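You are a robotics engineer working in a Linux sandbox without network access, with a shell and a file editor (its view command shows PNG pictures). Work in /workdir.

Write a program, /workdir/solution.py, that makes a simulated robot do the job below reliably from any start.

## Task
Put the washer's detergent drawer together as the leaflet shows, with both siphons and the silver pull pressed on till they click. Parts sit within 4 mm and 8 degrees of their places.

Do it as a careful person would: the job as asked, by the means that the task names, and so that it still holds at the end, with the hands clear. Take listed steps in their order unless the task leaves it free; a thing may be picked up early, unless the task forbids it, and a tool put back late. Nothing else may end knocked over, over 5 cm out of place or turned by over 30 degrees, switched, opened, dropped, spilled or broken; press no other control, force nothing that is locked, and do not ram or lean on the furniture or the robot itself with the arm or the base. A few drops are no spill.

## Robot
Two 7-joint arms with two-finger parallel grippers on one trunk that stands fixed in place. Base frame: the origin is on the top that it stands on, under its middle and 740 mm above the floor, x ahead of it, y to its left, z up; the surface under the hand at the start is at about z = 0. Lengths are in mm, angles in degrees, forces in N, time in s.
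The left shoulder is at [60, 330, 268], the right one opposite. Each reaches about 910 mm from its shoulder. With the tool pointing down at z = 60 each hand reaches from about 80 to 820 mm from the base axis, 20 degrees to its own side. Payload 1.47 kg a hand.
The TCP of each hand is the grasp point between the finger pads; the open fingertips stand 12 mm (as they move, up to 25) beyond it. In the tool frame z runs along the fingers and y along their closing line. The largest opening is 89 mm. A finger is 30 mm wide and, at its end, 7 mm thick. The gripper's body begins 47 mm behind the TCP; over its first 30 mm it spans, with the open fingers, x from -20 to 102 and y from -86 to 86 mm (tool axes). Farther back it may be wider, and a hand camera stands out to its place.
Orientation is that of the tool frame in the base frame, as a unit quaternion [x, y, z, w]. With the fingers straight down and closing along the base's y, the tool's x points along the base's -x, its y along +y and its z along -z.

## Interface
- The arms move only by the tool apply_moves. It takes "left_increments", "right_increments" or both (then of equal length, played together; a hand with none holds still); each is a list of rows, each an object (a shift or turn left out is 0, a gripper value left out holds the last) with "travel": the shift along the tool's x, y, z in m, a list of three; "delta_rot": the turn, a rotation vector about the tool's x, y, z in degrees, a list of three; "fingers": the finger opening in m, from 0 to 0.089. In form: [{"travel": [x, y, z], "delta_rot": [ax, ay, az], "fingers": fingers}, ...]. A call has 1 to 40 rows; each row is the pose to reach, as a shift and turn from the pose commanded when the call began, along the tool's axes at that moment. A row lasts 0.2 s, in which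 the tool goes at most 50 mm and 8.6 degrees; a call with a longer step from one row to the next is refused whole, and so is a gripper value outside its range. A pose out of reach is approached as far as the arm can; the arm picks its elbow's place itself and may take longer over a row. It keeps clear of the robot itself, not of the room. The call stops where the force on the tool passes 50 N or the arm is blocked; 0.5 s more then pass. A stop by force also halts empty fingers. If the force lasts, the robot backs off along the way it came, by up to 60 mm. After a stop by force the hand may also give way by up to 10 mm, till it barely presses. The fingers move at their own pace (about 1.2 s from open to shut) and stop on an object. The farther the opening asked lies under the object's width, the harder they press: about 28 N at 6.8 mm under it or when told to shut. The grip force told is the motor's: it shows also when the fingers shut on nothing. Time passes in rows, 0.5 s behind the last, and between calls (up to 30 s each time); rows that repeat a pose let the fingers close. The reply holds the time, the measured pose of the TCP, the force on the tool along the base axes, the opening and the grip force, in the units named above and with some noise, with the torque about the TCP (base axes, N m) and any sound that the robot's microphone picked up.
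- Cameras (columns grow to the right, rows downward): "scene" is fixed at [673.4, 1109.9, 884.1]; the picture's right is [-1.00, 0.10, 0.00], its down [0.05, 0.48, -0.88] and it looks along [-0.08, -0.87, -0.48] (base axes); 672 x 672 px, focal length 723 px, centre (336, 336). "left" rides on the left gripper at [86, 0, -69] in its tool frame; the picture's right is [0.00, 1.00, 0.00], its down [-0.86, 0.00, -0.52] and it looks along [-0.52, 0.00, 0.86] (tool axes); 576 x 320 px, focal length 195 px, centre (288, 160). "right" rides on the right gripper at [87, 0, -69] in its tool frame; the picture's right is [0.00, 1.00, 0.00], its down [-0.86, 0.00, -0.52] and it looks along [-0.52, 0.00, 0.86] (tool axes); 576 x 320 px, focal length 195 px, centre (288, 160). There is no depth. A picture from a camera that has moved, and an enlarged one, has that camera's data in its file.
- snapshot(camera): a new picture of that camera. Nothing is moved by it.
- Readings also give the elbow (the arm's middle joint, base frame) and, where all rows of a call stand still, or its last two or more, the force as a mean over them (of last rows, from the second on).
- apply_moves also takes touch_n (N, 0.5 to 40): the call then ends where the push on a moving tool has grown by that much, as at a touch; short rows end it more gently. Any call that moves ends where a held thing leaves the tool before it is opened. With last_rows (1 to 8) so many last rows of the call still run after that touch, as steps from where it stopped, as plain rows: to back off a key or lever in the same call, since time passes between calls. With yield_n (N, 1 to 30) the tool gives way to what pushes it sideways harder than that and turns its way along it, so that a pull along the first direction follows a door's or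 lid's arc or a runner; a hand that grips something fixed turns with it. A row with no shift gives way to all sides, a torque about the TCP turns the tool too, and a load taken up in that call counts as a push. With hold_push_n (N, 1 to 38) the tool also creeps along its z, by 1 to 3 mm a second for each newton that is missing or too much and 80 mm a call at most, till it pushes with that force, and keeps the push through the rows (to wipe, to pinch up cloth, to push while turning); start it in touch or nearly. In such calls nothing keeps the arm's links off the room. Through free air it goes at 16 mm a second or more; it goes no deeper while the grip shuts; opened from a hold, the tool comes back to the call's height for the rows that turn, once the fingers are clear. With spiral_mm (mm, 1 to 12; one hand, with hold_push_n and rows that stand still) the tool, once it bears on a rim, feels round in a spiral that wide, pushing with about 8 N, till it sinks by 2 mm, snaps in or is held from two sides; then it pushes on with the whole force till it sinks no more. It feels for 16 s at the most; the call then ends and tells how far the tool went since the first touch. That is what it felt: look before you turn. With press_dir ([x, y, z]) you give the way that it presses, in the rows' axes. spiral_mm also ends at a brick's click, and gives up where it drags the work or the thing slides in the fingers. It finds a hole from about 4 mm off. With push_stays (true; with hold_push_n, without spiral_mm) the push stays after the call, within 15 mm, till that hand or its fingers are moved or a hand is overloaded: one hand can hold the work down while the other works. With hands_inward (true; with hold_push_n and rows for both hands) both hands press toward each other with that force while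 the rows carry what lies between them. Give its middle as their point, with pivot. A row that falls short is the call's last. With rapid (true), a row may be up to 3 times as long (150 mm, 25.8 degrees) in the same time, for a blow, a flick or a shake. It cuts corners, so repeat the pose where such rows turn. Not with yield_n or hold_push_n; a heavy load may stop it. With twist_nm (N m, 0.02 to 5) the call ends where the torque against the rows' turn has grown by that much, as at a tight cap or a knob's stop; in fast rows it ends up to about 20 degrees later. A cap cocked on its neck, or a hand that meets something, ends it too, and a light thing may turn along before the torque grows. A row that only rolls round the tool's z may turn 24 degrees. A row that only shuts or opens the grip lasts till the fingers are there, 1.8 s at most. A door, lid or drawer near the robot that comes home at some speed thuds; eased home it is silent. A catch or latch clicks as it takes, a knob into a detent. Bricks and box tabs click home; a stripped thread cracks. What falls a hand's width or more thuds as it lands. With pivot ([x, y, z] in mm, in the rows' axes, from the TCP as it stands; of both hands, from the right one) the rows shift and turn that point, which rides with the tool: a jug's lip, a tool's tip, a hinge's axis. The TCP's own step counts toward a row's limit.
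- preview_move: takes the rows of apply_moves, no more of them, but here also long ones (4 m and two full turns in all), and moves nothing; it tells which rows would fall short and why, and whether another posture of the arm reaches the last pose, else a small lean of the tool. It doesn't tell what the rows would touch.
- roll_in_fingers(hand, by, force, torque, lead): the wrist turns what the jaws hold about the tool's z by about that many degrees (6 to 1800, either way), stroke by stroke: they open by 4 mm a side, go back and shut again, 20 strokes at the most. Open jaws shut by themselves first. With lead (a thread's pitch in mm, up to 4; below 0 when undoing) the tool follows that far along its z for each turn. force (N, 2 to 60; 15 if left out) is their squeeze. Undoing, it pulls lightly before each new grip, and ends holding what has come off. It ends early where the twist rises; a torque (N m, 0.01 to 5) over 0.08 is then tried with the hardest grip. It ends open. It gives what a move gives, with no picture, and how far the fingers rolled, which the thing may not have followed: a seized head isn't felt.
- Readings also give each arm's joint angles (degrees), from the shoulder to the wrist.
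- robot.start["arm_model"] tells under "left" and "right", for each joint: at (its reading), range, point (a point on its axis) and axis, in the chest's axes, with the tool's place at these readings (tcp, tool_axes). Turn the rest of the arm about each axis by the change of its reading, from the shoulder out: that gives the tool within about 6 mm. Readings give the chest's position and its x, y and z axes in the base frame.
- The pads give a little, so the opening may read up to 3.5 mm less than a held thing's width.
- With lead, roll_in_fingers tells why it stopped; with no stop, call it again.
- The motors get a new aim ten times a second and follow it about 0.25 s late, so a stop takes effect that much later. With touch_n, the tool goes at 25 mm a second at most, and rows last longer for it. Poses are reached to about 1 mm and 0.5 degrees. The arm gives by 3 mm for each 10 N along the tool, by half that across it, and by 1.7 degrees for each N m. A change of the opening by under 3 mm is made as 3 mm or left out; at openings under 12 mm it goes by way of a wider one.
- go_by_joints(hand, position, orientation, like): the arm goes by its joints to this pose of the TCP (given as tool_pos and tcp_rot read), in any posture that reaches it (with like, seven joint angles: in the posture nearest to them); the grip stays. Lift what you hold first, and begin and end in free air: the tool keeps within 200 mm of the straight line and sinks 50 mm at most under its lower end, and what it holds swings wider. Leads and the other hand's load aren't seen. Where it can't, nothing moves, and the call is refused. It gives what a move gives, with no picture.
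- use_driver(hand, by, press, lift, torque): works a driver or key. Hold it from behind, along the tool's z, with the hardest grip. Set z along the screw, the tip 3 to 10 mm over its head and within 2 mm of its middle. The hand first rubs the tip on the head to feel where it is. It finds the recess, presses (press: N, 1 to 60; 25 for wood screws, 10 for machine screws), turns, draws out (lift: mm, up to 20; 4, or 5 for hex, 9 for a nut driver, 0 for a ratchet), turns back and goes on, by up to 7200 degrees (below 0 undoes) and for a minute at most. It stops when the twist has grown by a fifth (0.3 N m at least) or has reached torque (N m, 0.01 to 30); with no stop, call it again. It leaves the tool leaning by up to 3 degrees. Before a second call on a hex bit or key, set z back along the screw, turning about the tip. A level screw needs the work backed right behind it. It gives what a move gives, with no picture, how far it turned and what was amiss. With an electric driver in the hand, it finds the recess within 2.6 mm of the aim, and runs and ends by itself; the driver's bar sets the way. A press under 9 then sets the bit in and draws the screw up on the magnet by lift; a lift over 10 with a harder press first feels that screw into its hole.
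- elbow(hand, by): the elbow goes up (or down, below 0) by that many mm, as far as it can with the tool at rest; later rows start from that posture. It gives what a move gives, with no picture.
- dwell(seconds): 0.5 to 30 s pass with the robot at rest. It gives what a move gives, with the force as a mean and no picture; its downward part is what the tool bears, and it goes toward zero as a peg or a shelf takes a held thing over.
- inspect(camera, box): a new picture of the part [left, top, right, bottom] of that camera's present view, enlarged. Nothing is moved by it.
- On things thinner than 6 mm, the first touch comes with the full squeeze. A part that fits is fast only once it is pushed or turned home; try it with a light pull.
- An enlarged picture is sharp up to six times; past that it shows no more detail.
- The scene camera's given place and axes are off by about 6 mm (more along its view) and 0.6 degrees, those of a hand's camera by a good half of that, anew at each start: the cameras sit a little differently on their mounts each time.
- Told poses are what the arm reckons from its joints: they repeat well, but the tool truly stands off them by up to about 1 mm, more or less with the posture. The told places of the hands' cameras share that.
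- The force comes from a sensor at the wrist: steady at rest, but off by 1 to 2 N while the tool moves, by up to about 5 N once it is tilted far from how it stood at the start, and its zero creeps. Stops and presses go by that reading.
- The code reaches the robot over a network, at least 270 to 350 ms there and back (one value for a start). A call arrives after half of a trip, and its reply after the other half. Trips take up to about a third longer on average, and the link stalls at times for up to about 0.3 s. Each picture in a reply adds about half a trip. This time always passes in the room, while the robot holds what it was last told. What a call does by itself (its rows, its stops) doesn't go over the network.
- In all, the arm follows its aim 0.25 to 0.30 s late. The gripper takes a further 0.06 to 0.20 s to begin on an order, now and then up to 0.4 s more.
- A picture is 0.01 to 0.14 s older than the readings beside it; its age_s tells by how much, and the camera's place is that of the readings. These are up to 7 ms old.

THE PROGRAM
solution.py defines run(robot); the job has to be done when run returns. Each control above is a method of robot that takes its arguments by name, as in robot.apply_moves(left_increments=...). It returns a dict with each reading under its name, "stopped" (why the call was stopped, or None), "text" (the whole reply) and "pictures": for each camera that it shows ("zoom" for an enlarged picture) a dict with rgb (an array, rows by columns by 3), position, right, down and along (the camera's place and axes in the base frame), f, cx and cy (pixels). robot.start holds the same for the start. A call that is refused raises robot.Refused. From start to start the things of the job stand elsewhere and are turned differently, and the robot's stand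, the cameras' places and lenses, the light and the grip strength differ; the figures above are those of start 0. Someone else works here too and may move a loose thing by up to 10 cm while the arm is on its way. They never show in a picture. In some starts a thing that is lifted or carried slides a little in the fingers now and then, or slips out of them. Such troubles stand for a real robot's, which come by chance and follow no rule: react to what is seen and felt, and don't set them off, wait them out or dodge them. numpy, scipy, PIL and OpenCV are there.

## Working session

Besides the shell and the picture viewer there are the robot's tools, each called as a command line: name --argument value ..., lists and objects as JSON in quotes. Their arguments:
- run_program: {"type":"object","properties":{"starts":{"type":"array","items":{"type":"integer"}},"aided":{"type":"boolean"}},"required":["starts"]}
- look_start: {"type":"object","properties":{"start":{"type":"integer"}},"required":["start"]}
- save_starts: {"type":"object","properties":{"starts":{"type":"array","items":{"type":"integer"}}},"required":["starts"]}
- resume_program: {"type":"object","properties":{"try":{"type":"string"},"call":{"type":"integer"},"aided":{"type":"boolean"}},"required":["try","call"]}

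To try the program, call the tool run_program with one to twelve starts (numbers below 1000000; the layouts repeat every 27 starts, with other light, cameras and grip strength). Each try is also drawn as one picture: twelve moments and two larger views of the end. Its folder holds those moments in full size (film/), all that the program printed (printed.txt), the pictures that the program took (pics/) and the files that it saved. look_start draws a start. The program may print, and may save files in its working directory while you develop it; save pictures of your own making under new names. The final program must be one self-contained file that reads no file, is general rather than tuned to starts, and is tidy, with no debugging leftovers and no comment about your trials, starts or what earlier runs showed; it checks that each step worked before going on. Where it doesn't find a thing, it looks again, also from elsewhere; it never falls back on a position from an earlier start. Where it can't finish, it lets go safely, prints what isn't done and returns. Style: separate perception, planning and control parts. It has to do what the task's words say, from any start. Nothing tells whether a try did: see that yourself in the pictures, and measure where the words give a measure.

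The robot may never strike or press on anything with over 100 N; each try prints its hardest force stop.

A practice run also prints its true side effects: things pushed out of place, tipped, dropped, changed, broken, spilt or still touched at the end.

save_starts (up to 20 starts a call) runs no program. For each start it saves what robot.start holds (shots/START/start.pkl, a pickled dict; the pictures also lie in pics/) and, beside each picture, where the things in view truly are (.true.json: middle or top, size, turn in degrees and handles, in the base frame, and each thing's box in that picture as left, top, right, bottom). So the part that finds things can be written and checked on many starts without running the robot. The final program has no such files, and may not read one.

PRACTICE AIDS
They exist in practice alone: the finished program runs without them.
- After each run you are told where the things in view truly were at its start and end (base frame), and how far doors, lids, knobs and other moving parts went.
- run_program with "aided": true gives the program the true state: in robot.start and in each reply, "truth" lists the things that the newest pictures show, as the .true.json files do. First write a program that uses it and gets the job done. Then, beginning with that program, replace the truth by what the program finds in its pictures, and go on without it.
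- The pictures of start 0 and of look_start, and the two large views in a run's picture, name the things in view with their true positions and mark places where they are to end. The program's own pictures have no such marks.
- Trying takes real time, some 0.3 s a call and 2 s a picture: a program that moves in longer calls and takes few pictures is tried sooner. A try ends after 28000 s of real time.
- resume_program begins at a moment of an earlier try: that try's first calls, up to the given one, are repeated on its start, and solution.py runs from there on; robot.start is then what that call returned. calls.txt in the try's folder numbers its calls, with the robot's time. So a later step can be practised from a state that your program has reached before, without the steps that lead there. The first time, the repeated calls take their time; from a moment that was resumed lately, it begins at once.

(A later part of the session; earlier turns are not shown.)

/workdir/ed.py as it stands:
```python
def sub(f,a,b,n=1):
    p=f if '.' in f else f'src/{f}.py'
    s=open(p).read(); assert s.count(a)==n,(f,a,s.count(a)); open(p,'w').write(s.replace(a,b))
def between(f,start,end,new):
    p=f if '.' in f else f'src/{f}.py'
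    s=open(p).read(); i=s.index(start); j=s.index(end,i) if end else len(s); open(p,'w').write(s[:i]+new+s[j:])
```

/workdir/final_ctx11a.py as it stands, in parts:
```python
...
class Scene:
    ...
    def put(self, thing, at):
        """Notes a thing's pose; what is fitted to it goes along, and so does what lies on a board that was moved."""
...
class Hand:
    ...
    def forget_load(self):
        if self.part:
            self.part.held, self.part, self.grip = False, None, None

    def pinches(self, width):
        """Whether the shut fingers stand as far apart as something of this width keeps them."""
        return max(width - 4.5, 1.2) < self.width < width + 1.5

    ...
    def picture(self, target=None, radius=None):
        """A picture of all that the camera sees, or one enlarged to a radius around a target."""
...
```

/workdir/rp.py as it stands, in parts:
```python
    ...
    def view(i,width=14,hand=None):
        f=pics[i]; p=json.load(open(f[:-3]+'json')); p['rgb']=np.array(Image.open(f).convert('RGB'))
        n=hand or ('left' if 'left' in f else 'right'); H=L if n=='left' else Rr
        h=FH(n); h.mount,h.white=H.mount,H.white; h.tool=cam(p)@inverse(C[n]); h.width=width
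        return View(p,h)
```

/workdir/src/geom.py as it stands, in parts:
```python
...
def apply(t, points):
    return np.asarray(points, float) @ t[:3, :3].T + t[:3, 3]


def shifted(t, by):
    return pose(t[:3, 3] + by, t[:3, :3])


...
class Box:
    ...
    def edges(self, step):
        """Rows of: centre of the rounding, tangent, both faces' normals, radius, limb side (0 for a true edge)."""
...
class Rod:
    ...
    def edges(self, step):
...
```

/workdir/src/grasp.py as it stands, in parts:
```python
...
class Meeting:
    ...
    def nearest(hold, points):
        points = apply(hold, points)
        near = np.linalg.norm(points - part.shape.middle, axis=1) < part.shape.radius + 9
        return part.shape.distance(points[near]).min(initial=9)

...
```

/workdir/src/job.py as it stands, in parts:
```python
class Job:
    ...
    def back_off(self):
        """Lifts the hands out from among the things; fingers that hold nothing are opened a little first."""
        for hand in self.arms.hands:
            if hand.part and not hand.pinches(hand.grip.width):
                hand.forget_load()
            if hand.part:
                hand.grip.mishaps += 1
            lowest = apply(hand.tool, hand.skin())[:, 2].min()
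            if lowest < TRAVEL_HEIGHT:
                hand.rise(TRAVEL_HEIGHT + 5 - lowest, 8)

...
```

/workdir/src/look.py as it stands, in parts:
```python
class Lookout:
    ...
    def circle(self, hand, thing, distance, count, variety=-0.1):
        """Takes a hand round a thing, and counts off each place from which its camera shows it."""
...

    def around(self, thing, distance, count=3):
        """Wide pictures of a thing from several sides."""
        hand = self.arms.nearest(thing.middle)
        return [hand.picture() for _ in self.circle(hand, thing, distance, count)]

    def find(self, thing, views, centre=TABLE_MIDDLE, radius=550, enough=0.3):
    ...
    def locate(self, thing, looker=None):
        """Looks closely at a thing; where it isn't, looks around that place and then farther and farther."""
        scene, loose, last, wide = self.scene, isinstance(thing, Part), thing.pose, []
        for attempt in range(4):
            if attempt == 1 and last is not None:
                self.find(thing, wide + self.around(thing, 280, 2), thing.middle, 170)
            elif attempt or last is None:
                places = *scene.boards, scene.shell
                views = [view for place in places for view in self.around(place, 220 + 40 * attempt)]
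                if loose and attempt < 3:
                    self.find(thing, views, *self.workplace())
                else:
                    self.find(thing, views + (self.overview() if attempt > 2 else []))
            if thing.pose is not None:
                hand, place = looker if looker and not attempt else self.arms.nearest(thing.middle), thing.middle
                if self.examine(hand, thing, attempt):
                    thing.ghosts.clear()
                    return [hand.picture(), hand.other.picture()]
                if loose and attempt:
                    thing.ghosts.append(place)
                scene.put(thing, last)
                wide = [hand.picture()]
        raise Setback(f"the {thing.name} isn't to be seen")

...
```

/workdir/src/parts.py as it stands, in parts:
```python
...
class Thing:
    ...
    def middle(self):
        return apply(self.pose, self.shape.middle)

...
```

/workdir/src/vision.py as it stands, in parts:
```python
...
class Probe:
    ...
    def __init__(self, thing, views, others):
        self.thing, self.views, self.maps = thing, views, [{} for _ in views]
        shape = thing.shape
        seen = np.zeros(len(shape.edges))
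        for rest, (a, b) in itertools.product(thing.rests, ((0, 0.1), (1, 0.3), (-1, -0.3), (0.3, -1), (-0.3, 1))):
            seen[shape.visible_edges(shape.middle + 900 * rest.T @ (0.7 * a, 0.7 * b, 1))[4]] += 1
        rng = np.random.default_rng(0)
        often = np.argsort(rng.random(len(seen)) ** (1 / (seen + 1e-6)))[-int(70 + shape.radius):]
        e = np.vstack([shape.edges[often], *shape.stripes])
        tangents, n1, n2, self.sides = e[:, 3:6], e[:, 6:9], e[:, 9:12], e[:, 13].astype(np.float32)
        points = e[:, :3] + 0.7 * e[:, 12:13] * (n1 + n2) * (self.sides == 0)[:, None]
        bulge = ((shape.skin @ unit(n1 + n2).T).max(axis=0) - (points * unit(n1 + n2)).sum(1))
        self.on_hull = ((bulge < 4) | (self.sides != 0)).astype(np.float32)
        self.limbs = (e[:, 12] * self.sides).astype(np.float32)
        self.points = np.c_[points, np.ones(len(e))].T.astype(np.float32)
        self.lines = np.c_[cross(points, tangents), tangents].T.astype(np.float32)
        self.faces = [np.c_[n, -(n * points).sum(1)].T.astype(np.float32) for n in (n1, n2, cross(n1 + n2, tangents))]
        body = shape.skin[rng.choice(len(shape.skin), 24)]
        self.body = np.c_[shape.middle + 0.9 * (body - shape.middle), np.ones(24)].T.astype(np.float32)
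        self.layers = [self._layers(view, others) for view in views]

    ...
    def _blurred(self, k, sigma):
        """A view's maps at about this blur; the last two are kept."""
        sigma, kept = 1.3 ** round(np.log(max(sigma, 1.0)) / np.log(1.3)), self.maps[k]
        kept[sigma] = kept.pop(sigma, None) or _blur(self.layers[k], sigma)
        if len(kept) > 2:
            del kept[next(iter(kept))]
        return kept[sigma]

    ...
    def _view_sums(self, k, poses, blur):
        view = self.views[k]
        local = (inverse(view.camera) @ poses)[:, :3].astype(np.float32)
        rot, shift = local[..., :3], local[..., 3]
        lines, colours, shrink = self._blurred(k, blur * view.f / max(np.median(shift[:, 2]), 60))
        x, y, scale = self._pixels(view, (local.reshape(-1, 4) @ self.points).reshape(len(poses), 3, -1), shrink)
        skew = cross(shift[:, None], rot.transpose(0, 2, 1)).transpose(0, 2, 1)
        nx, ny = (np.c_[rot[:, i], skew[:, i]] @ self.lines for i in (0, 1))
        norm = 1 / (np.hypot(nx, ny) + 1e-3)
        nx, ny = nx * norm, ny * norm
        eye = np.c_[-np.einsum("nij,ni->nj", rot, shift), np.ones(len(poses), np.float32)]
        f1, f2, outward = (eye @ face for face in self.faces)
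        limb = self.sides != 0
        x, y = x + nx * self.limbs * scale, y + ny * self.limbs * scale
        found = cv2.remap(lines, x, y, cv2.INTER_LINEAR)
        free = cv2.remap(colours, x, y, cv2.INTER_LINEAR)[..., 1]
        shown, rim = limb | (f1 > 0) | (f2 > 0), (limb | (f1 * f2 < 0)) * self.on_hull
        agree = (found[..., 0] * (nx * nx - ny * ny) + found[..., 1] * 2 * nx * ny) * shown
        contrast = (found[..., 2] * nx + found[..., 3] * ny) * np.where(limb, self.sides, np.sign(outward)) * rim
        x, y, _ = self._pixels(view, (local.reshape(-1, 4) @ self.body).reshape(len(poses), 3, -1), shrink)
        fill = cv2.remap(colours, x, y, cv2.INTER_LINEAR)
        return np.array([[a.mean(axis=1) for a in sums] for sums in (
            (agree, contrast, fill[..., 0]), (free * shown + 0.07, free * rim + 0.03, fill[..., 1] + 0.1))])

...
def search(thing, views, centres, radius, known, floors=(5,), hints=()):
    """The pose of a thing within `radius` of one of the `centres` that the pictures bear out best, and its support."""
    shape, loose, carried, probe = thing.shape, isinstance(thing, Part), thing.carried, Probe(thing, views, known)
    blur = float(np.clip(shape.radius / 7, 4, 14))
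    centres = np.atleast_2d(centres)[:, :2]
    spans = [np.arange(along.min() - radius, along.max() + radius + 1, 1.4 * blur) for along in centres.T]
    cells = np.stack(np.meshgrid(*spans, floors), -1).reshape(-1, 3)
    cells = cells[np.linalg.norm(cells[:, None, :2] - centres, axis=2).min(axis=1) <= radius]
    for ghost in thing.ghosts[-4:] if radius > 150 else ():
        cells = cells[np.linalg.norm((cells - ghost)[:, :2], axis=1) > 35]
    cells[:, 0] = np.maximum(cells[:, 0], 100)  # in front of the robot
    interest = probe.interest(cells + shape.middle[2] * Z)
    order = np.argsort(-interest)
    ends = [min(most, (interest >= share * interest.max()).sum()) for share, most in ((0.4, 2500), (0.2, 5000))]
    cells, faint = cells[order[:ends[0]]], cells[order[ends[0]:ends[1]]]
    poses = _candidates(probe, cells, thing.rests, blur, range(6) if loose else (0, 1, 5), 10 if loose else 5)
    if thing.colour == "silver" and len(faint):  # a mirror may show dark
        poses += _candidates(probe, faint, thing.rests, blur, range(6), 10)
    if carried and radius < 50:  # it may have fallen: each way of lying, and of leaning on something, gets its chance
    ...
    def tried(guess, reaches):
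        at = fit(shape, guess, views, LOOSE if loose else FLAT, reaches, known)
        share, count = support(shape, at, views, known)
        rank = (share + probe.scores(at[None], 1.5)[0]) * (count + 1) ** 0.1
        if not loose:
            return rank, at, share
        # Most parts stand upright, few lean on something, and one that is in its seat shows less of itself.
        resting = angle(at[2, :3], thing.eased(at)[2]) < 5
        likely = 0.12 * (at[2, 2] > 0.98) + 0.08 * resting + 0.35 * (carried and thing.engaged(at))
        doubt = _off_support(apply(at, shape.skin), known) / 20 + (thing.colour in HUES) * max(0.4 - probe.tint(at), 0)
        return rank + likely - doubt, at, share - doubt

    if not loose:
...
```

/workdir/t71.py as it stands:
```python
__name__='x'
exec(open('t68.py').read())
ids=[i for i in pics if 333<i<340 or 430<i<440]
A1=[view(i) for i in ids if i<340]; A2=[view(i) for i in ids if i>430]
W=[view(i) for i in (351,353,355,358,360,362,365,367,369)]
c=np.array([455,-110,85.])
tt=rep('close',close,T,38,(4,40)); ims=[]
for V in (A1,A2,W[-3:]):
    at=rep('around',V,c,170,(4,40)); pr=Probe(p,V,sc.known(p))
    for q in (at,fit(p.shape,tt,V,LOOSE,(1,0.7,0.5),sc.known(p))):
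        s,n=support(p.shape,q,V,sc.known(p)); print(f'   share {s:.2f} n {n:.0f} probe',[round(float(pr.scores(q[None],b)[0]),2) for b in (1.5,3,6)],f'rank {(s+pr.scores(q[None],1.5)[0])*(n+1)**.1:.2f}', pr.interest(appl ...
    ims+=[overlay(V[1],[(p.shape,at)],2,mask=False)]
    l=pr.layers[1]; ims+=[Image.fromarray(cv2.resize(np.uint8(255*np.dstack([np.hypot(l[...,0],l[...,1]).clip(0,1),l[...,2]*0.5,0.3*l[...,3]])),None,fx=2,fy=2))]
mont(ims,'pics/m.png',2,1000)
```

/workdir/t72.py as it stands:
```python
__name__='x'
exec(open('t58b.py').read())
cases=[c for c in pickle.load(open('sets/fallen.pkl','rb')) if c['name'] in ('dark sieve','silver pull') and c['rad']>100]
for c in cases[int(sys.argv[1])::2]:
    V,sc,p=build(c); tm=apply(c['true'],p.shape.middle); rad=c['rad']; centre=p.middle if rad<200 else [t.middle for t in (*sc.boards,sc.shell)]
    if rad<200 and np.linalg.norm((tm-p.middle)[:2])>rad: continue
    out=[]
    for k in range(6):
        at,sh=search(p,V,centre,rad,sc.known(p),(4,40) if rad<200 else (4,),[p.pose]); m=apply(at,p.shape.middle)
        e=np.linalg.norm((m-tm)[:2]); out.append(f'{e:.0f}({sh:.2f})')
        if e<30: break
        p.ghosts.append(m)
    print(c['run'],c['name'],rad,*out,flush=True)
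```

View /workdir/pics/m.png

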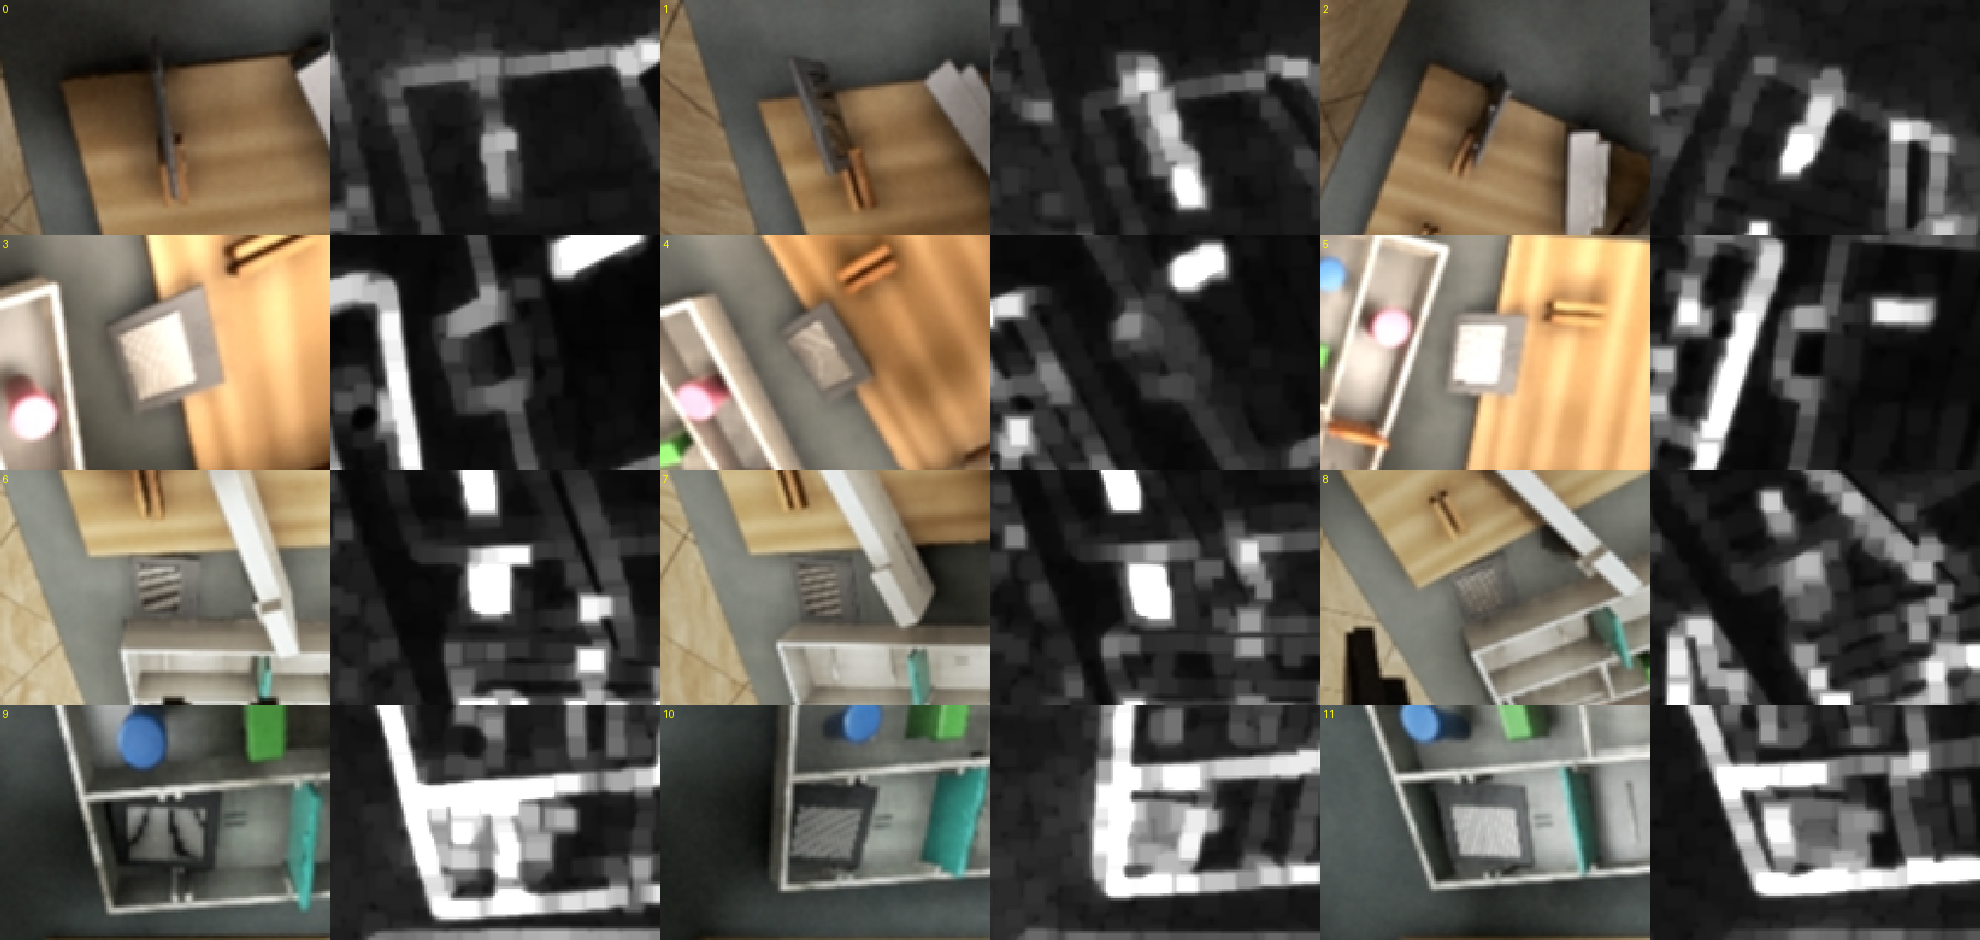

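```bash
cd /workdir && export OMP_NUM_THREADS=1 OPENBLAS_NUM_THREADS=1 && python - <<'EOF'
exec(open('ed.py').read())
sub('vision','''        e = np.vstack([shape.edges[often], *shape.stripes])
''','''        e, self.coarse = np.vstack([shape.edges[often], *shape.stripes]), len(often)
''')
sub('vision','''        lines, colours, shrink = self._blurred(k, blur * view.f / max(np.median(shift[:, 2]), 60))
''','''        grain = max(np.median(shift[:, 2]), 60) / view.f
        lines, colours, shrink = self._blurred(k, blur / grain)
''')
sub('vision','''        return np.array([[a.mean(axis=1) for a in sums] for sums in (
''','''        resolved = slice(self.coarse if grain > 1.1 else None)
        return np.array([[a[:, resolved].mean(axis=1) for a in sums] for sums in (
''')
sub('vision','''    for ghost in thing.ghosts[-4:] if radius > 150 else ():
        cells = cells[np.linalg.norm((cells - ghost)[:, :2], axis=1) > 35]
''','''    ghosts = np.reshape(thing.ghosts[-4:] if radius > 150 else (), (-1, 3))

    def haunted(points):
        return (np.linalg.norm((points[..., None, :] - ghosts)[..., :2], axis=-1) < 35).any(axis=-1)

    cells = cells[~haunted(cells)]
''')
sub('vision','''        return rank + likely - doubt, at, share - doubt
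''','''        return rank + likely - doubt - haunted(apply(at, shape.middle)), at, share - doubt
''')
sub('look','''    def around(self, thing, distance, count=3):
        """Wide pictures of a thing from several sides."""
        hand = self.arms.nearest(thing.middle)
        return [hand.picture() for _ in self.circle(hand, thing, distance, count)]
''','''    def around(self, thing, distance, count=3, margin=np.inf):
        """Pictures of a thing from several sides, with as much of a margin around it as the camera sees."""
        hand = self.arms.nearest(thing.middle)
        return [hand.picture(thing.middle, thing.shape.radius + margin)
                for _ in self.circle(hand, thing, distance, count)]
''')
sub('look','''        scene, loose, last, wide = self.scene, isinstance(thing, Part), thing.pose, []
''','''        scene, loose, last = self.scene, isinstance(thing, Part), thing.pose
''')
sub('look','''wide + self.around(thing, 280, 2), thing.middle, 170)''','''self.around(thing, 280, margin=115), thing.middle, 170)''')
sub('look','''                scene.put(thing, last)
                wide = [hand.picture()]
''','''                scene.put(thing, last)
''')
sub('job','''            if hand.part and not hand.pinches(hand.grip.width):
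                hand.forget_load()
            if hand.part:
''','''            if (part := hand.part) and not hand.pinches(hand.grip.width):
                hand.forget_load()
                part.pose = shifted(part.pose, min(35 - part.middle[2], 0) * Z)
            if hand.part:
''')
sub('job','''        """Lifts the hands out from among the things; fingers that hold nothing are opened a little first."""''','''        """Lifts the hands out from among the things; a part that has left the fingers is taken to lie below them."""''')
EOF
python t71.py | tail -10; python t72.py 0 > o0.txt & python t72.py 1 > o1.txt; wait; cat o0.txt o1.txt
```

```text
close (4, 40) 0.72 [ 1.41  0.13 -0.3 ] tilt 92 [2.12, 2.12, 2.12, 2.12] 3s
around (4, 40) 0.62 [ 0.96 -0.75  0.42] tilt 91 [1.75, 1.75, 1.75, 1.74] 2s
   share 0.62 n 452 probe [0.29, 0.32, 0.35] rank 1.67 [0.34]
   share 0.62 n 452 probe [0.28, 0.31, 0.35] rank 1.67 [0.34]
around (4, 40) 0.61 [ 0.76 -0.02  0.06] tilt 92 [1.75, 1.75, 1.75, 1.74] 3s
   share 0.61 n 450 probe [0.3, 0.33, 0.36] rank 1.67 [0.3]
   share 0.61 n 440 probe [0.3, 0.33, 0.36] rank 1.68 [0.3]
around (4, 40) 0.63 [1.19 0.6  1.15] tilt 94 [1.78, 1.77, 1.77, 1.77] 3s
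   share 0.63 n 434 probe [0.3, 0.34, 0.36] rank 1.70 [0.32]
   share 0.59 n 436 probe [0.29, 0.34, 0.36] rank 1.61 [0.32]
019_start10 dark sieve 170 127(0.58) 322(0.37) 132(0.43) 0(0.56)
019_start4 silver pull 170 4(0.72)
026_start27 dark sieve 170 214(0.34) 122(0.67) 108(0.31) 1(0.54)
026_start41 dark sieve 170 73(0.42) 262(0.51) 31(0.37) 42(0.42) 229(0.30) 78(0.42)
026_start41 silver pull 170 6(0.64)
026_start44 dark sieve 280 8(0.41)
019_start10 dark sieve 280 1(0.61)
019_start5 silver pull 170 2(0.61)
026_start27 dark sieve 280 0(0.52)
026_start41 dark sieve 280 185(0.54) 142(0.37) 167(0.28) 249(0.38) 101(0.35) 186(0.52)
026_start44 dark sieve 170 1(0.64)
```

```bash
cd /workdir && export OMP_NUM_THREADS=1 OPENBLAS_NUM_THREADS=1 && (timeout 570 python t58b.py '' 38 > f_new.txt 2>&1 & (timeout 280 python t63.py 0 > h0.txt 2>&1; timeout 280 python t63.py 1 > h1.txt 2>&1); wait); grep -c OK f_new.txt; grep BAD f_new.txt | cut -c1-200; grep sieve f_new.txt | cut -c1-170; tail -5 h0.txt h1.txt; cat t24b.py | head -30
```

```text
117
019_start24 dark sieve 38 143 OK  share 0.64 rank 1.84 tilt 1 probe 0.28/0.45 | true tilt 4 z 34 share 0.77 n 292 probe 0.33/0.42 rank 1.93 4s
019_start4 dark sieve 38 218 OK  share 0.61 rank 2.00 tilt 91 probe 0.46/0.43 | true tilt 91 z 9 share 0.61 n 367 probe 0.46/0.43 rank 1.92 4s
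019_start7 dark sieve 38 248 OK  share 0.70 rank 2.19 tilt 90 probe 0.47/0.45 | true tilt 90 z 10 share 0.70 n 340 probe 0.47/0.45 rank 2.10 4s
022_start21 dark sieve 38 116 OK  share 0.84 rank 2.38 tilt 0 probe 0.37/0.47 | true tilt 0 z 34 share 0.85 n 344 probe 0.37/0.45 rank 2.18 4s
025_start47 dark sieve 38 120 OK  share 0.74 rank 2.22 tilt 1 probe 0.39/0.51 | true tilt 1 z 33 share 0.74 n 346 probe 0.36/0.51 rank 1.98 4s
026_start29 dark sieve 38 279 OK  share 0.72 rank 2.40 tilt 1 probe 0.31/0.36 | true tilt 1 z 31 share 0.72 n 345 probe 0.31/0.36 rank 1.85 4s
026_start32 dark sieve 38 157 OK  share 0.69 rank 2.02 tilt 91 probe 0.41/0.39 | true tilt 91 z 10 share 0.69 n 296 probe 0.41/0.39 rank 1.93 4s
026_start33 dark sieve 38 169 OK  share 0.83 rank 2.29 tilt 3 probe 0.35/0.43 | true tilt 3 z 34 share 0.83 n 287 probe 0.35/0.43 rank 2.09 4s
026_start36 dark sieve 38 176 OK  share 0.82 rank 2.40 tilt 0 probe 0.40/0.46 | true tilt 0 z 35 share 0.82 n 345 probe 0.40/0.46 rank 2.20 4s
026_start36 dark sieve 38 185 OK  share 0.77 rank 2.51 tilt 1 probe 0.35/0.47 | true tilt 1 z 30 share 0.77 n 266 probe 0.35/0.46 rank 1.95 4s
026_start44 dark sieve 38 159 OK  share 0.64 rank 1.95 tilt 88 probe 0.41/0.38 | true tilt 89 z 6 share 0.64 n 300 probe 0.41/0.36 rank 1.86 4s
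026_start46 dark sieve 38 177 OK  share 0.69 rank 2.22 tilt 91 probe 0.50/0.48 | true tilt 91 z 9 share 0.68 n 363 probe 0.50/0.48 rank 2.13 4s
import sys
src=open('off.py').read()
exec(src.replace("src/",sys.argv[1]+"/"))
for run in sorted(glob.glob('runs/017_start*'))[int(sys.argv[2])::2]:
    V=load2(run[5:]); k=[i for i,v in enumerate(V) if v and 'gel cup' in v.poses][0]
    views=[v for v in V[9:k] if v and v.f<300 and 'leaflet' in v.poses]
    for v in views:
        w=[w for w in V[k:] if w.hand.name==v.hand.name][0]; v.hand.mount,v.hand.white=w.hand.mount,w.hand.white
    sc=scene_at(V[k]); out=[]; t0=time.time()
    for p in sc.parts: p.pose=None
    for p in sorted(sc.parts,key=lambda p:(p.colour in COLOURLESS,p.colour!="white")):
        at,sh=search(p,views,p.board.middle,240,sc.known(),(4,)); p.pose=at
        d=np.linalg.norm(p.middle-V[k].truth[tn(p)]['centre']); dt=abs(angle(at[:3,2],Z)-V[k].truth[tn(p)]['tilt'])
        out.append(f"{p.colour[:3]}{sh:.2f}"+(f"!{d:.0f}/{dt:.0f}" if d>5 or dt>10 else ''))
    print(run[9:],*out,round(time.time()-t0),flush=True)tail: option used in invalid context -- 5
```

```bash
cd /workdir && export OMP_NUM_THREADS=1 OPENBLAS_NUM_THREADS=1 && cat t63.py | head -30; tail -n 6 h0.txt; tail -n 6 h1.txt; (timeout 570 python t24b.py src 0 > s0.txt 2>&1 & timeout 570 python t24b.py src 1 > s1.txt 2>&1; wait); cat s0.txt s1.txt
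```

```text
exec(open('off.py').read())
import re
def mk(z):
    h=FH(z['hand']); h.tool,h.width,h.mount,h.white=z['tool'],z['width'],z['mount'],z['white']; z['rgb']=cv2.imdecode(z['png'],1); v=View(z,h); v.poses=z['poses']; v.truth=z['truth']; return v
n=0
for r in sorted(glob.glob('runs/02[2-9]_start*'))[int(sys.argv[1])::2]:
    if not os.path.exists(r+'/log.pkl'): continue
    txt=open(r+'/log.txt').read(); name=None; cases=[]
    for l in txt.splitlines():
        m=re.search(r'CHECKPOINT (.*?) real',l)
        if m: name=m[1]
        m=re.search(r'v(\d+) \d+s\] held ([\d.]+) ([\d.]+) \[(.*?)\] \|T d=\[(.*?)\]',l)
        if m and float(m[2])<0.65: cases.append((int(m[1]),name,float(m[2]),np.array(m[4].split(),float),np.array(m[5].split(),float)))
    if not cases: continue
    L,T=pickle.load(open(r+'/log.pkl','rb'))
    for i,name,share,tw,e in cases:
        v=mk(L[i]); sc=scene_at(v); p=next(p for p in sc.parts if p.name==name); p.held=True
        if p.pose is None: continue
        hold=inverse(p.pose)@v.tool; h,sh=fit_held(p,v,hold,apply(hold,(0,0,fingertip(v.hand.width)-5)),sc.known())
        t=twist_between(inverse(hold)@pose(p.shape.middle),inverse(h)@pose(p.shape.middle)); n+=1
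        if np.abs(t-tw).max()>1.5: print(r[5:],i,name,share,'->',round(sh,2),'old',tw,'new',t,'err old',e,'new',(apply(v.tool@inverse(h),p.shape.middle)-v.truth[tn(p)]['centre']),flush=True)
print(n,'cases')
32 cases
32 cases
start0 pin0.56 blu0.56 gre0.63 ora0.66 tea0.60 yel0.59 pur0.66 whi0.56 dar0.56 sil0.53 47
start17 pin0.66 blu0.42 gre0.67 ora0.63 tea0.62 yel0.66 pur0.65 whi0.62 dar0.53 sil0.61 39
start20 pin0.55 blu0.59 gre0.64 ora0.57 tea0.60 yel0.40!5/9 pur0.61 whi0.68 dar0.61 sil0.63 37
start6 pin0.57 blu0.57 gre0.55 ora0.54 tea0.50 yel0.53 pur0.54 whi0.59 dar0.49 sil0.41!2/11 38
start13 pin0.52 blu0.58 gre0.60 ora0.58 tea0.58 yel0.67 pur0.61 whi0.61 dar0.52 sil0.65 41
start2 pin0.61 blu0.73 gre0.70 ora0.69 tea0.68 yel0.57!7/117 pur0.69 whi0.65 dar0.54 sil0.52 45
start25 pin0.68 blu0.57 gre0.70 ora0.61 tea0.67 yel0.45!7/11 pur0.64 whi0.64 dar0.54 sil0.57 37
start9 pin0.53 blu0.58 gre0.60 ora0.59 tea0.68 yel0.44!8/6 pur0.57 whi0.56 dar0.57 sil0.62 40
```

```bash
cd /workdir && cat dev_tail.py | head -120; cat build.py; cat show.sh; DROPS='dark sieve,silver pull' SEED=5 python build.py dev -
```

```text
# ---- development harness (never part of the final program)
import pickle, time, traceback, copy, os
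np.set_printoptions(precision=2, suppress=True, linewidth=220)
DEV = dict(calls=0, truth={}, time=0, views=[], t0=time.time())
TN = {'shell': 'detergent drawer shell', 'leaflet': 'detergent drawer leaflet', 'front panel': 'drawer front panel', 'silver pull': 'silver drawer pull'}
def _fmt(a):
    if isinstance(a, (float, np.floating)): return f'{a:.2f}'
    if isinstance(a, list): return '[' + ' '.join(_fmt(x) for x in a) + ']'
    return ' '.join(str(a).split())
_print = print
def log(*a):
    with open('log.txt', 'a') as f: _print(f"[{DEV['calls']} v{len(DEV['views']) - 1} {DEV['time']:.0f}s]", *map(_fmt, a), file=f)
def print(*a):
    log('PRINT', *a); DEV['prints'] = DEV.get('prints', 0) + 1
    if DROPS and not any(w in str(a[0]) for w in ('LOST', 'TRUE', 'Traceback', 'Stopped', 'together')): return
    _print(f"[{DEV['calls']}]", *[str(x)[:600 if 'Traceback' not in str(x) else 3000][-700:] for x in a])
def verdict():
    T = DEV['truth']; s = T.get('detergent drawer shell')
    if not s: return
    sc = Scene(); R = turn(Z, s['yaw']); sc.shell.pose = pose(s['centre'] - R @ sc.shell.shape.middle, R); out = []
    for p in sc.parts:
        p.pose = p.base.pose @ pose(p.seat); t = T.get(TN.get(p.name, p.name))
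        if t:
            d = np.linalg.norm(p.middle - t['centre']); y = abs((t['yaw'] - s['yaw'] + 180 / p.twins) % (360 / p.twins) - 180 / p.twins) * (p.twins < 3)
            out.append((d, max(y, t['tilt']), p.name))
    print('TRUE worst', f"{max(out)[0]:.1f} mm {max(out)[2]}, {max(o[1] for o in out):.0f} deg; off:", [o[2] for o in out if o[0] > 3.5 or o[1] > 7], f'real {time.time() - DEV["t0"]:.0f}s')
def truth(t, at):
    tr = DEV['truth'].get(TN.get(t.name, t.name))
    if not tr or at is None: return ''
    d = apply(at, t.shape.middle) - tr['centre']
    return f"|T d={np.round(d, 1)} tilt {angle(at[:3, 2], Z):.0f}/{tr['tilt']:.0f} dyaw {(yaw_of(at) - tr['yaw'] + 180 / t.twins) % (360 / t.twins) - 180 / t.twins:.1f}"
def describe(tr):
    g, a, b = tr.grip, tr.taking, tr.leaving
    if not b: return f"{tr.reach.hand.name} PASS cost {tr.cost:.1f} grip {g.cost:.1f} w{g.width:.0f} pick tilt {angle(a.tool[:3, 2], -Z):.0f} open {a.opening} c{a.cost:.1f} skims {g.skims}"
    return (f"{tr.reach.hand.name} to seat cost {tr.cost:.1f} grip {g.cost:.1f} w{g.width:.0f} pick tilt {angle(a.tool[:3, 2], -Z):.0f} camup {a.tool[2, 0] > 0} open {a.opening} c{a.cost:.1f}"
            f" | place tilt {angle(b.tool[:3, 2], -Z):.0f} open {b.opening} drop {b.drop} c{b.cost:.1f}")
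class Spy:
    def __init__(s, robot): s._r = robot; s.start = robot.start; s.Refused = robot.Refused; s._see(robot.start)
    def _see(s, r):
        DEV['time'] = r.get('time', DEV['time'])
        for t in r.get('truth') or []: 
            o = DEV['truth'].get(t['name']); DEV['truth'][t['name']] = t
            if o and ('leaflet' in t['name'] or 'board' in t['name'] or 'shell' in t['name']) and np.linalg.norm(np.subtract(o['centre'], t['centre'])) > 3.5: log('SHIFT', t['name'], o['centre'], t['centre'])
    def __getattr__(s, name):
        def call(**k):
            r = getattr(s._r, name)(**k); s._see(r); DEV['calls'] += 1
            if r.get('stopped') and ('touch_n' not in k or 'changed by as much' not in r['stopped']) and 'spiral_mm' not in k: log('STOPPED', name, r['stopped'])
            tr = DEV['truth'].get('detergent drawer leaflet')
            if tr and 'job' in DEV and 'left_joint angles' in r:
                lf = DEV['job'].scene.leaflet; R = turn(Z, tr['yaw']); inv = inverse(pose(tr['centre'] - R @ lf.shape.middle, R))
                for h in DEV['job'].arms.hands:
                    q = np.array(r[h.name + '_joint angles']); d = lf.shape.distance(apply(inv, h.arm.housing(q))).min()
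                    if d < DEV.get('near', 15) - 1: DEV['near'] = d; log('NEAR LEAFLET', name, h.name, d, q)
            for key in r:
                if ('sound' in key or 'heard' in key) and r[key]: log('SOUND', key, r[key])
            return r
        return call
_view_init = View.__init__
def _logged_init(s, picture, hand):
    _view_init(s, picture, hand)
    z = {k: v for k, v in picture.items() if k != 'rgb'}
    z.update(png=cv2.imencode('.png', picture['rgb'])[1], hand=hand.name, tool=hand.tool, width=hand.width, mount=hand.mount, white=hand.white, call=DEV['calls'], truth=dict(DEV['truth']),
             poses={t.name: t.pose for t in DEV['job'].scene.known() + [p for p in DEV['job'].scene.parts if p.held]} if 'job' in DEV else {})
    s.index = len(DEV['views']); DEV['views'].append(z)
View.__init__ = _logged_init
def checkpoint(job, tag):
    state = dict(calls=DEV['calls'], things={t.name: (t.pose, getattr(t, 'fitted', False)) for t in job.scene.known()}, start=DEV['start'],
                 hands={h.name: (h.mount, h.white, h.home, h.tool, h.joints, h.width) for h in job.arms.hands})
    pickle.dump(state, open(f'state_{DEV["calls"]}.pkl', 'wb')); log('CHECKPOINT', tag, f'real {time.time() - DEV["t0"]:.0f}s')
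_job_init, _fit_part, _prepare, _run = Job.__init__, Job.fit_part, Job.prepare, run
def _init(s, robot): _job_init(s, robot); DEV['job'] = s
def _fit(s, part):
    if part.fitted: return
    if STOP_AT and STOP_AT in part.name: raise Setback('dev stop')
    if DROPS and part.name in DEV.setdefault('lost', []): return
    checkpoint(s, part.name)
    try: _fit_part(s, part)
    except Setback:
        if not DROPS: raise
        DEV['lost'].append(part.name); print('LOST', part.name, DEV['truth'].get(TN.get(part.name, part.name), {}).get('centre'))
        if s.arms.loaded(): s.withdraw()
def _resume(s):
    st = DEV['state']
    for t in (s.scene.leaflet, *s.scene.boards, s.scene.shell, *s.scene.parts):
        if t.name in st['things']: t.pose, t.fitted = st['things'][t.name]; t.clicked = t.fitted and t.clicks
    for h in s.arms.hands: h.mount, h.white, h.home, h.tool, h.joints, h.width = st['hands'][h.name]
    DEV['calls'] = st['calls']
Job.__init__, Job.fit_part = _init, _fit
_swing, _settle = Hand.swing, Hand.settle
def _due(h, *phases):
    if not DROPS or not h.part or h.part.name in DEV.setdefault('dropped', set()) or not any(d in h.part.name for d in DROPS.split(',')): return False
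    return DEV.setdefault('phase', {}).setdefault(h.part.name, DEV['rng'].choice(['lift', 'swing', 'swing', 'swing', 'over', 'near'])) in phases
def _drop(h):
    p = h.part; DEV['dropped'].add(p.name); h.set_fingers(h.width + 12); h.rise(20); h.set_fingers(0)
    log('DROP', p.name, DEV['phase'][p.name], apply(inverse(DEV['job'].scene.shell.pose), p.middle)); raise Setback('dev drop')
def _sw(h, posture, splits=3):
    if _due(h, 'lift'): _drop(h)
    if _due(h, 'swing') and DEV['rng'].random() < 0.4: _swing(h, h.joints + DEV['rng'].uniform(0.1, 0.95) * (posture - h.joints)); _drop(h)
    _swing(h, posture, splits)
def _se(h, *a):
    if _due(h, 'over', 'swing'): _drop(h)
    _settle(h, *a)
    if _due(h, 'near'): _drop(h)
Hand.swing, Hand.settle = _sw, _se
def run(robot):
    DEV['rng'] = np.random.default_rng(int(abs(robot.start['left_tool_pos'][0]) * 10) + SEED)
    spy = Spy(robot)
    if RESUME:
        DEV['state'] = pickle.loads(__import__('base64').b64decode(RESUME)); spy.start = DEV['state']['start']; Job.prepare = _resume
    DEV['start'] = {k: v for k, v in spy.start.items() if k not in ('text', 'truth', 'pictures')}
    DEV['start']['pictures'] = {n: dict(p, rgb=np.zeros(p['rgb'].shape, bool)[..., :1].astype(np.uint8)) for n, p in spy.start['pictures'].items() if n != 'scene'}
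    try: _run(spy)
    except Exception: print(traceback.format_exc())
    verdict(); log('END', f'real {time.time() - DEV["t0"]:.0f}s')
    pickle.dump((DEV['views'], DEV['truth']), open('log.pkl', 'wb'))
"""build.py final | dev [stop_at] [state.pkl]"""
import os,sys,base64,re,zlib
src=''.join(open(f'/workdir/src/{f}.py').read() for f in 'geom parts vision scene kin room grasp hand look job'.split())
if sys.argv[1]=='final':
    src=''.join(l for l in src.splitlines(True) if not l.rstrip().endswith('# dev')).replace(' as e:',':')
else:
    stop=sys.argv[2] if len(sys.argv)>2 and sys.argv[2]!='-' else ''
    res=base64.b64encode(zlib.compress(open(sys.argv[3],'rb').read())).decode() if len(sys.argv)>3 else ''
    src+=open('/workdir/dev_tail.py').read().replace("pickle.loads(__import__('base64').b64decode(RESUME))","pickle.loads(__import__('zlib').decompress(__import__('base64').b64decode(RESUME)))")+f'STOP_AT={stop!r}\nRESUME={res!r}\nDROPS={os.environ.get("DROPS","")!r}\nSEED={os.environ.get("SEED",0)}\n'
    if os.environ.get('DROPS'): src=src.replace('for _ in range(20):','for _ in range(11):').replace('or 6 in setbacks','or 3 in setbacks').replace('        for _ in range(3):\n            for part in parts','        for _ in range(1):\n            for part in parts')
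compile(src,'solution.py','exec'); open('/workdir/solution.py','w').write(src); print(len(src.splitlines()),'lines')
#!/bin/bash
# show.sh run [grep -v pattern] [width]
grep -vE "${2:-recheck}" runs/$1/log.txt | cut -c1-${3:-230}
2650 lines
```

run_program --starts '[1019,1022,1004,1011,1015,1024]' --aided true

```text
start 1019: the program ran to its end; ended at 1131 s after 585 calls; force stops 0; side effects: none; picture: runs/035_start1019/film.png
truly, at the start (base frame, mm): detergent drawer shell middle [536.0, -267.0, 20.0], turned 92.0 degrees; teal flap middle [338.0, -315.0, 35.0], turned 6.0 degrees; dark sieve middle [239.0, -326.0, 35.0], turned 6.0 degrees; orange flap middle [738.0, -305.0, 35.0], turned 1.0 degrees; gel cup middle [734.0, -135.0, 32.0], turned 1.0 degrees; slotted cover middle [828.0, -127.0, 26.0], turned 108.0 degrees; release catch middle [698.0, -338.0, 32.0], turned -107.0 degrees; drawer front panel middle [269.0, -148.0, 43.0], turned 6.0 degrees; blue siphon middle [797.0, -187.0, 18.0], turned -152.0 degrees; pink siphon middle [728.0, -265.0, 20.0], turned 43.0 degrees; silver drawer pull middle [165.0, -248.0, 18.0], turned 52.0 degrees; detergent drawer leaflet middle [495.0, 102.0, 133.0], turned -19.0 degrees; insert board middle [786.0, -218.0, 11.0], turned 1.0 degrees; panel board middle [280.0, -246.0, 11.0], turned 6.0 degrees
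truly, at the end (base frame, mm): detergent drawer shell middle [537.0, -267.0, 20.0], turned 92.0 degrees; teal flap middle [537.0, -317.0, 31.0], turned -88.0 degrees; dark sieve middle [469.0, -319.0, 31.0], turned 92.0 degrees; orange flap middle [559.0, -205.0, 31.0], turned -88.0 degrees; gel cup middle [597.0, -316.0, 28.0], turned 92.0 degrees; slotted cover middle [595.0, -254.0, 44.0], turned 92.0 degrees; release catch middle [512.0, -258.0, 28.0], turned -88.0 degrees; drawer front panel middle [656.0, -262.0, 36.0], turned 92.0 degrees; blue siphon middle [459.0, -260.0, 32.0], turned -42.0 degrees; pink siphon middle [480.0, -209.0, 32.0], turned 108.0 degrees; silver drawer pull middle [666.0, -262.0, 60.0], turned 92.0 degrees; panel board middle [280.0, -246.0, 11.0], turned 6.0 degrees
[581] The drawer is put together.
[581] TRUE worst 2.3 mm silver pull, 2 deg; off: [] real 1163s

start 1022: the program ran to its end; ended at 1352 s after 735 calls; force stops 0; side effects: none; picture: runs/035_start1022/film.png
truly, at the start (base frame, mm): detergent drawer shell middle [515.0, -84.0, 20.0], turned 89.0 degrees; teal flap middle [604.0, -269.0, 35.0], turned 89.0 degrees; dark sieve middle [603.0, -369.0, 35.0], turned 89.0 degrees; orange flap middle [598.0, 130.0, 35.0], turned 89.0 degrees; gel cup middle [428.0, 134.0, 32.0], turned 89.0 degrees; slotted cover middle [441.0, 234.0, 27.0], turned 89.0 degrees; release catch middle [564.0, 192.0, 32.0], turned 70.0 degrees; drawer front panel middle [429.0, -317.0, 43.0], turned 89.0 degrees; blue siphon middle [538.0, 119.0, 18.0], turned -93.0 degrees; pink siphon middle [490.0, 119.0, 20.0], turned 155.0 degrees; silver drawer pull middle [671.0, -335.0, 17.0], turned 142.0 degrees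; detergent drawer leaflet middle [213.0, -15.0, 133.0], turned 80.0 degrees; insert board middle [515.0, 182.0, 11.0], turned 89.0 degrees
truly, at the end (base frame, mm): detergent drawer shell middle [514.0, -86.0, 20.0], turned 89.0 degrees; teal flap middle [511.0, -135.0, 31.0], turned 88.0 degrees; dark sieve middle [443.0, -134.0, 31.0], turned -91.0 degrees; orange flap middle [540.0, -26.0, 31.0], turned 88.0 degrees; gel cup middle [571.0, -136.0, 28.0], turned 89.0 degrees; slotted cover middle [572.0, -77.0, 44.0], turned 88.0 degrees; release catch middle [488.0, -75.0, 28.0], turned 88.0 degrees; drawer front panel middle [633.0, -88.0, 36.0], turned 89.0 degrees; blue siphon middle [436.0, -74.0, 32.0], turned 29.0 degrees; pink siphon middle [460.0, -24.0, 32.0], turned 64.0 degrees; silver drawer pull middle [516.0, 181.0, 19.0], turned 90.0 degrees; panel board middle [528.0, -318.0, 11.0], turned 89.0 degrees
[711] LOST silver pull [642.0, -88.0, 103.0]
[735] TRUE worst 299.6 mm silver pull, 2 deg; off: ['silver pull'] real 1313s

start 1004: the program ran to its end; ended at 1583 s after 754 calls; force stops 0; side effects: none; picture: runs/035_start1004/film.png
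truly, at the start (base frame, mm): detergent drawer shell middle [559.0, -57.0, 20.0], turned -85.0 degrees; teal flap middle [606.0, -248.0, 35.0], turned 93.0 degrees; dark sieve middle [612.0, -348.0, 35.0], turned 93.0 degrees; orange flap middle [615.0, 145.0, 35.0], turned 90.0 degrees; gel cup middle [445.0, 145.0, 32.0], turned 90.0 degrees; slotted cover middle [575.0, 216.0, 19.0], turned -91.0 degrees; release catch middle [572.0, 120.0, 32.0], turned -93.0 degrees; drawer front panel middle [435.0, -308.0, 43.0], turned 93.0 degrees; blue siphon middle [662.0, 204.0, 16.0], turned -79.0 degrees; pink siphon middle [691.0, 166.0, 12.0], turned 9.0 degrees; silver drawer pull middle [510.0, -281.0, 19.0], turned -22.0 degrees; panel board middle [534.0, -303.0, 11.0], turned 93.0 degrees; insert board middle [530.0, 195.0, 11.0], turned 90.0 degrees; detergent drawer leaflet middle [210.0, -3.0, 133.0], turned 84.0 degrees
truly, at the end (base frame, mm): detergent drawer shell middle [563.0, -56.0, 20.0], turned -85.0 degrees; teal flap middle [561.0, -6.0, 31.0], turned 95.0 degrees; dark sieve middle [628.0, 0.0, 31.0], turned 95.0 degrees; orange flap middle [544.0, -118.0, 31.0], turned 95.0 degrees; gel cup middle [501.0, -11.0, 28.0], turned 95.0 degrees; slotted cover middle [506.0, -71.0, 44.0], turned -85.0 degrees; release catch middle [589.0, -64.0, 28.0], turned -85.0 degrees; drawer front panel middle [444.0, -66.0, 36.0], turned -85.0 degrees; blue siphon middle [642.0, -59.0, 32.0], turned 71.0 degrees; pink siphon middle [623.0, -111.0, 32.0], turned -15.0 degrees; silver drawer pull middle [435.0, -67.0, 60.0], turned -85.0 degrees; panel board middle [534.0, -303.0, 11.0], turned 93.0 degrees
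[754] The drawer is put together.
[754] TRUE worst 1.6 mm silver pull, 2 deg; off: [] real 1609s

start 1011: the program ran to its end; ended at 1137 s after 608 calls; force stops 0; side effects: none; picture: runs/035_start1011/film.png
truly, at the start (base frame, mm): detergent drawer shell middle [526.0, 29.0, 20.0], turned 101.0 degrees; teal flap middle [614.0, -149.0, 35.0], turned 92.0 degrees; dark sieve middle [618.0, -249.0, 35.0], turned 92.0 degrees; orange flap middle [609.0, 230.0, 35.0], turned 88.0 degrees; gel cup middle [477.0, 222.0, 32.0], turned -32.0 degrees; slotted cover middle [456.0, 305.0, 25.0], turned 86.0 degrees; release catch middle [643.0, 246.0, 32.0], turned -31.0 degrees; drawer front panel middle [426.0, -208.0, 43.0], turned -86.0 degrees; blue siphon middle [574.0, 266.0, 18.0], turned -19.0 degrees; pink siphon middle [622.0, 317.0, 20.0], turned -15.0 degrees; silver drawer pull middle [538.0, -230.0, 19.0], turned 167.0 degrees; panel board middle [541.0, -202.0, 11.0], turned 92.0 degrees; insert board middle [527.0, 284.0, 11.0], turned 88.0 degrees; detergent drawer leaflet middle [215.0, -20.0, 133.0], turned 95.0 degrees
truly, at the end (base frame, mm): detergent drawer shell middle [527.0, 28.0, 20.0], turned 100.0 degrees; teal flap middle [534.0, -22.0, 31.0], turned 100.0 degrees; dark sieve middle [467.0, -34.0, 31.0], turned -80.0 degrees; orange flap middle [541.0, 91.0, 31.0], turned 100.0 degrees; gel cup middle [593.0, -11.0, 28.0], turned -80.0 degrees; slotted cover middle [582.0, 48.0, 44.0], turned 100.0 degrees; release catch middle [501.0, 33.0, 28.0], turned -80.0 degrees; drawer front panel middle [644.0, 48.0, 36.0], turned 100.0 degrees; blue siphon middle [448.0, 24.0, 32.0], turned 8.0 degrees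; pink siphon middle [462.0, 77.0, 32.0], turned -104.0 degrees; silver drawer pull middle [654.0, 50.0, 60.0], turned 100.0 degrees
[608] TRUE worst 2.0 mm silver pull, 2 deg; off: [] real 1140s

start 1015: the program ran to its end; ended at 1029 s after 537 calls; force stops 0; side effects: none; picture: runs/035_start1015/film.png
truly, at the start (base frame, mm): detergent drawer shell middle [529.0, 21.0, 20.0], turned -102.0 degrees; teal flap middle [574.0, -214.0, 35.0], turned 83.0 degrees; dark sieve middle [561.0, -313.0, 35.0], turned 83.0 degrees; orange flap middle [565.0, 195.0, 35.0], turned 90.0 degrees; gel cup middle [395.0, 195.0, 32.0], turned 90.0 degrees; slotted cover middle [405.0, 295.0, 27.0], turned 90.0 degrees; release catch middle [649.0, 257.0, 7.0], turned -126.0 degrees; drawer front panel middle [451.0, -338.0, 43.0], turned 24.0 degrees; blue siphon middle [557.0, 246.0, 18.0], turned -150.0 degrees; pink siphon middle [492.0, 270.0, 20.0], turned -138.0 degrees; silver drawer pull middle [523.0, -205.0, 19.0], turned -124.0 degrees; detergent drawer leaflet middle [185.0, -36.0, 133.0], turned 94.0 degrees; insert board middle [480.0, 245.0, 11.0], turned 90.0 degrees; panel board middle [493.0, -254.0, 11.0], turned 83.0 degrees
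truly, at the end (base frame, mm): detergent drawer shell middle [531.0, 19.0, 20.0], turned -102.0 degrees; teal flap middle [543.0, 67.0, 31.0], turned 77.0 degrees; dark sieve middle [611.0, 54.0, 31.0], turned 78.0 degrees; orange flap middle [495.0, -35.0, 31.0], turned 78.0 degrees; gel cup middle [485.0, 80.0, 28.0], turned 78.0 degrees; slotted cover middle [472.0, 21.0, 44.0], turned 78.0 degrees; release catch middle [554.0, 4.0, 28.0], turned -101.0 degrees; drawer front panel middle [415.0, 43.0, 36.0], turned -102.0 degrees; blue siphon middle [606.0, -7.0, 32.0], turned 98.0 degrees; pink siphon middle [573.0, -51.0, 32.0], turned 79.0 degrees; silver drawer pull middle [405.0, 45.0, 60.0], turned -102.0 degrees; panel board middle [493.0, -254.0, 11.0], turned 83.0 degrees
[537] TRUE worst 1.9 mm silver pull, 2 deg; off: [] real 1102s

start 1024: the program ran to its end; ended at 1218 s after 607 calls; force stops 0; side effects: none; picture: runs/035_start1024/film.png
truly, at the start (base frame, mm): detergent drawer shell middle [559.0, 24.0, 20.0], turned 0.0 degrees; teal flap middle [605.0, -170.0, 35.0], turned 90.0 degrees; dark sieve middle [605.0, -270.0, 35.0], turned 90.0 degrees; orange flap middle [615.0, 245.0, 35.0], turned 90.0 degrees; gel cup middle [456.0, 266.0, 32.0], turned -64.0 degrees; slotted cover middle [455.0, 345.0, 27.0], turned 90.0 degrees; release catch middle [565.0, 249.0, 32.0], turned -30.0 degrees; drawer front panel middle [431.0, -220.0, 43.0], turned 90.0 degrees; blue siphon middle [559.0, 316.0, 18.0], turned -29.0 degrees; pink siphon middle [668.0, 204.0, 17.0], turned -71.0 degrees; silver drawer pull middle [648.0, -299.0, 19.0], turned 99.0 degrees; panel board middle [530.0, -220.0, 11.0], turned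 90.0 degrees; detergent drawer leaflet middle [207.0, -40.0, 133.0], turned 76.0 degrees; insert board middle [530.0, 295.0, 11.0], turned 90.0 degrees
truly, at the end (base frame, mm): detergent drawer shell middle [562.0, 24.0, 20.0], turned -1.0 degrees; teal flap middle [512.0, 27.0, 31.0], turned 179.0 degrees; dark sieve middle [512.0, 95.0, 31.0], turned -1.0 degrees; orange flap middle [622.0, -1.0, 31.0], turned 179.0 degrees; gel cup middle [511.0, -33.0, 28.0], turned -1.0 degrees; slotted cover middle [572.0, -34.0, 44.0], turned 0.0 degrees; release catch middle [572.0, 49.0, 28.0], turned 0.0 degrees; drawer front panel middle [560.0, -95.0, 36.0], turned -1.0 degrees; blue siphon middle [573.0, 102.0, 32.0], turned 85.0 degrees; pink siphon middle [623.0, 79.0, 32.0], turned 14.0 degrees; silver drawer pull middle [560.0, -104.0, 60.0], turned -1.0 degrees; detergent drawer leaflet middle [207.0, -40.0, 133.0], turned 76.0 degrees; panel board middle [529.0, -220.0, 11.0], turned 90.0 degrees
[607] The drawer is put together.
[607] TRUE worst 1.3 mm dark sieve, 2 deg; off: [] real 1245s
```

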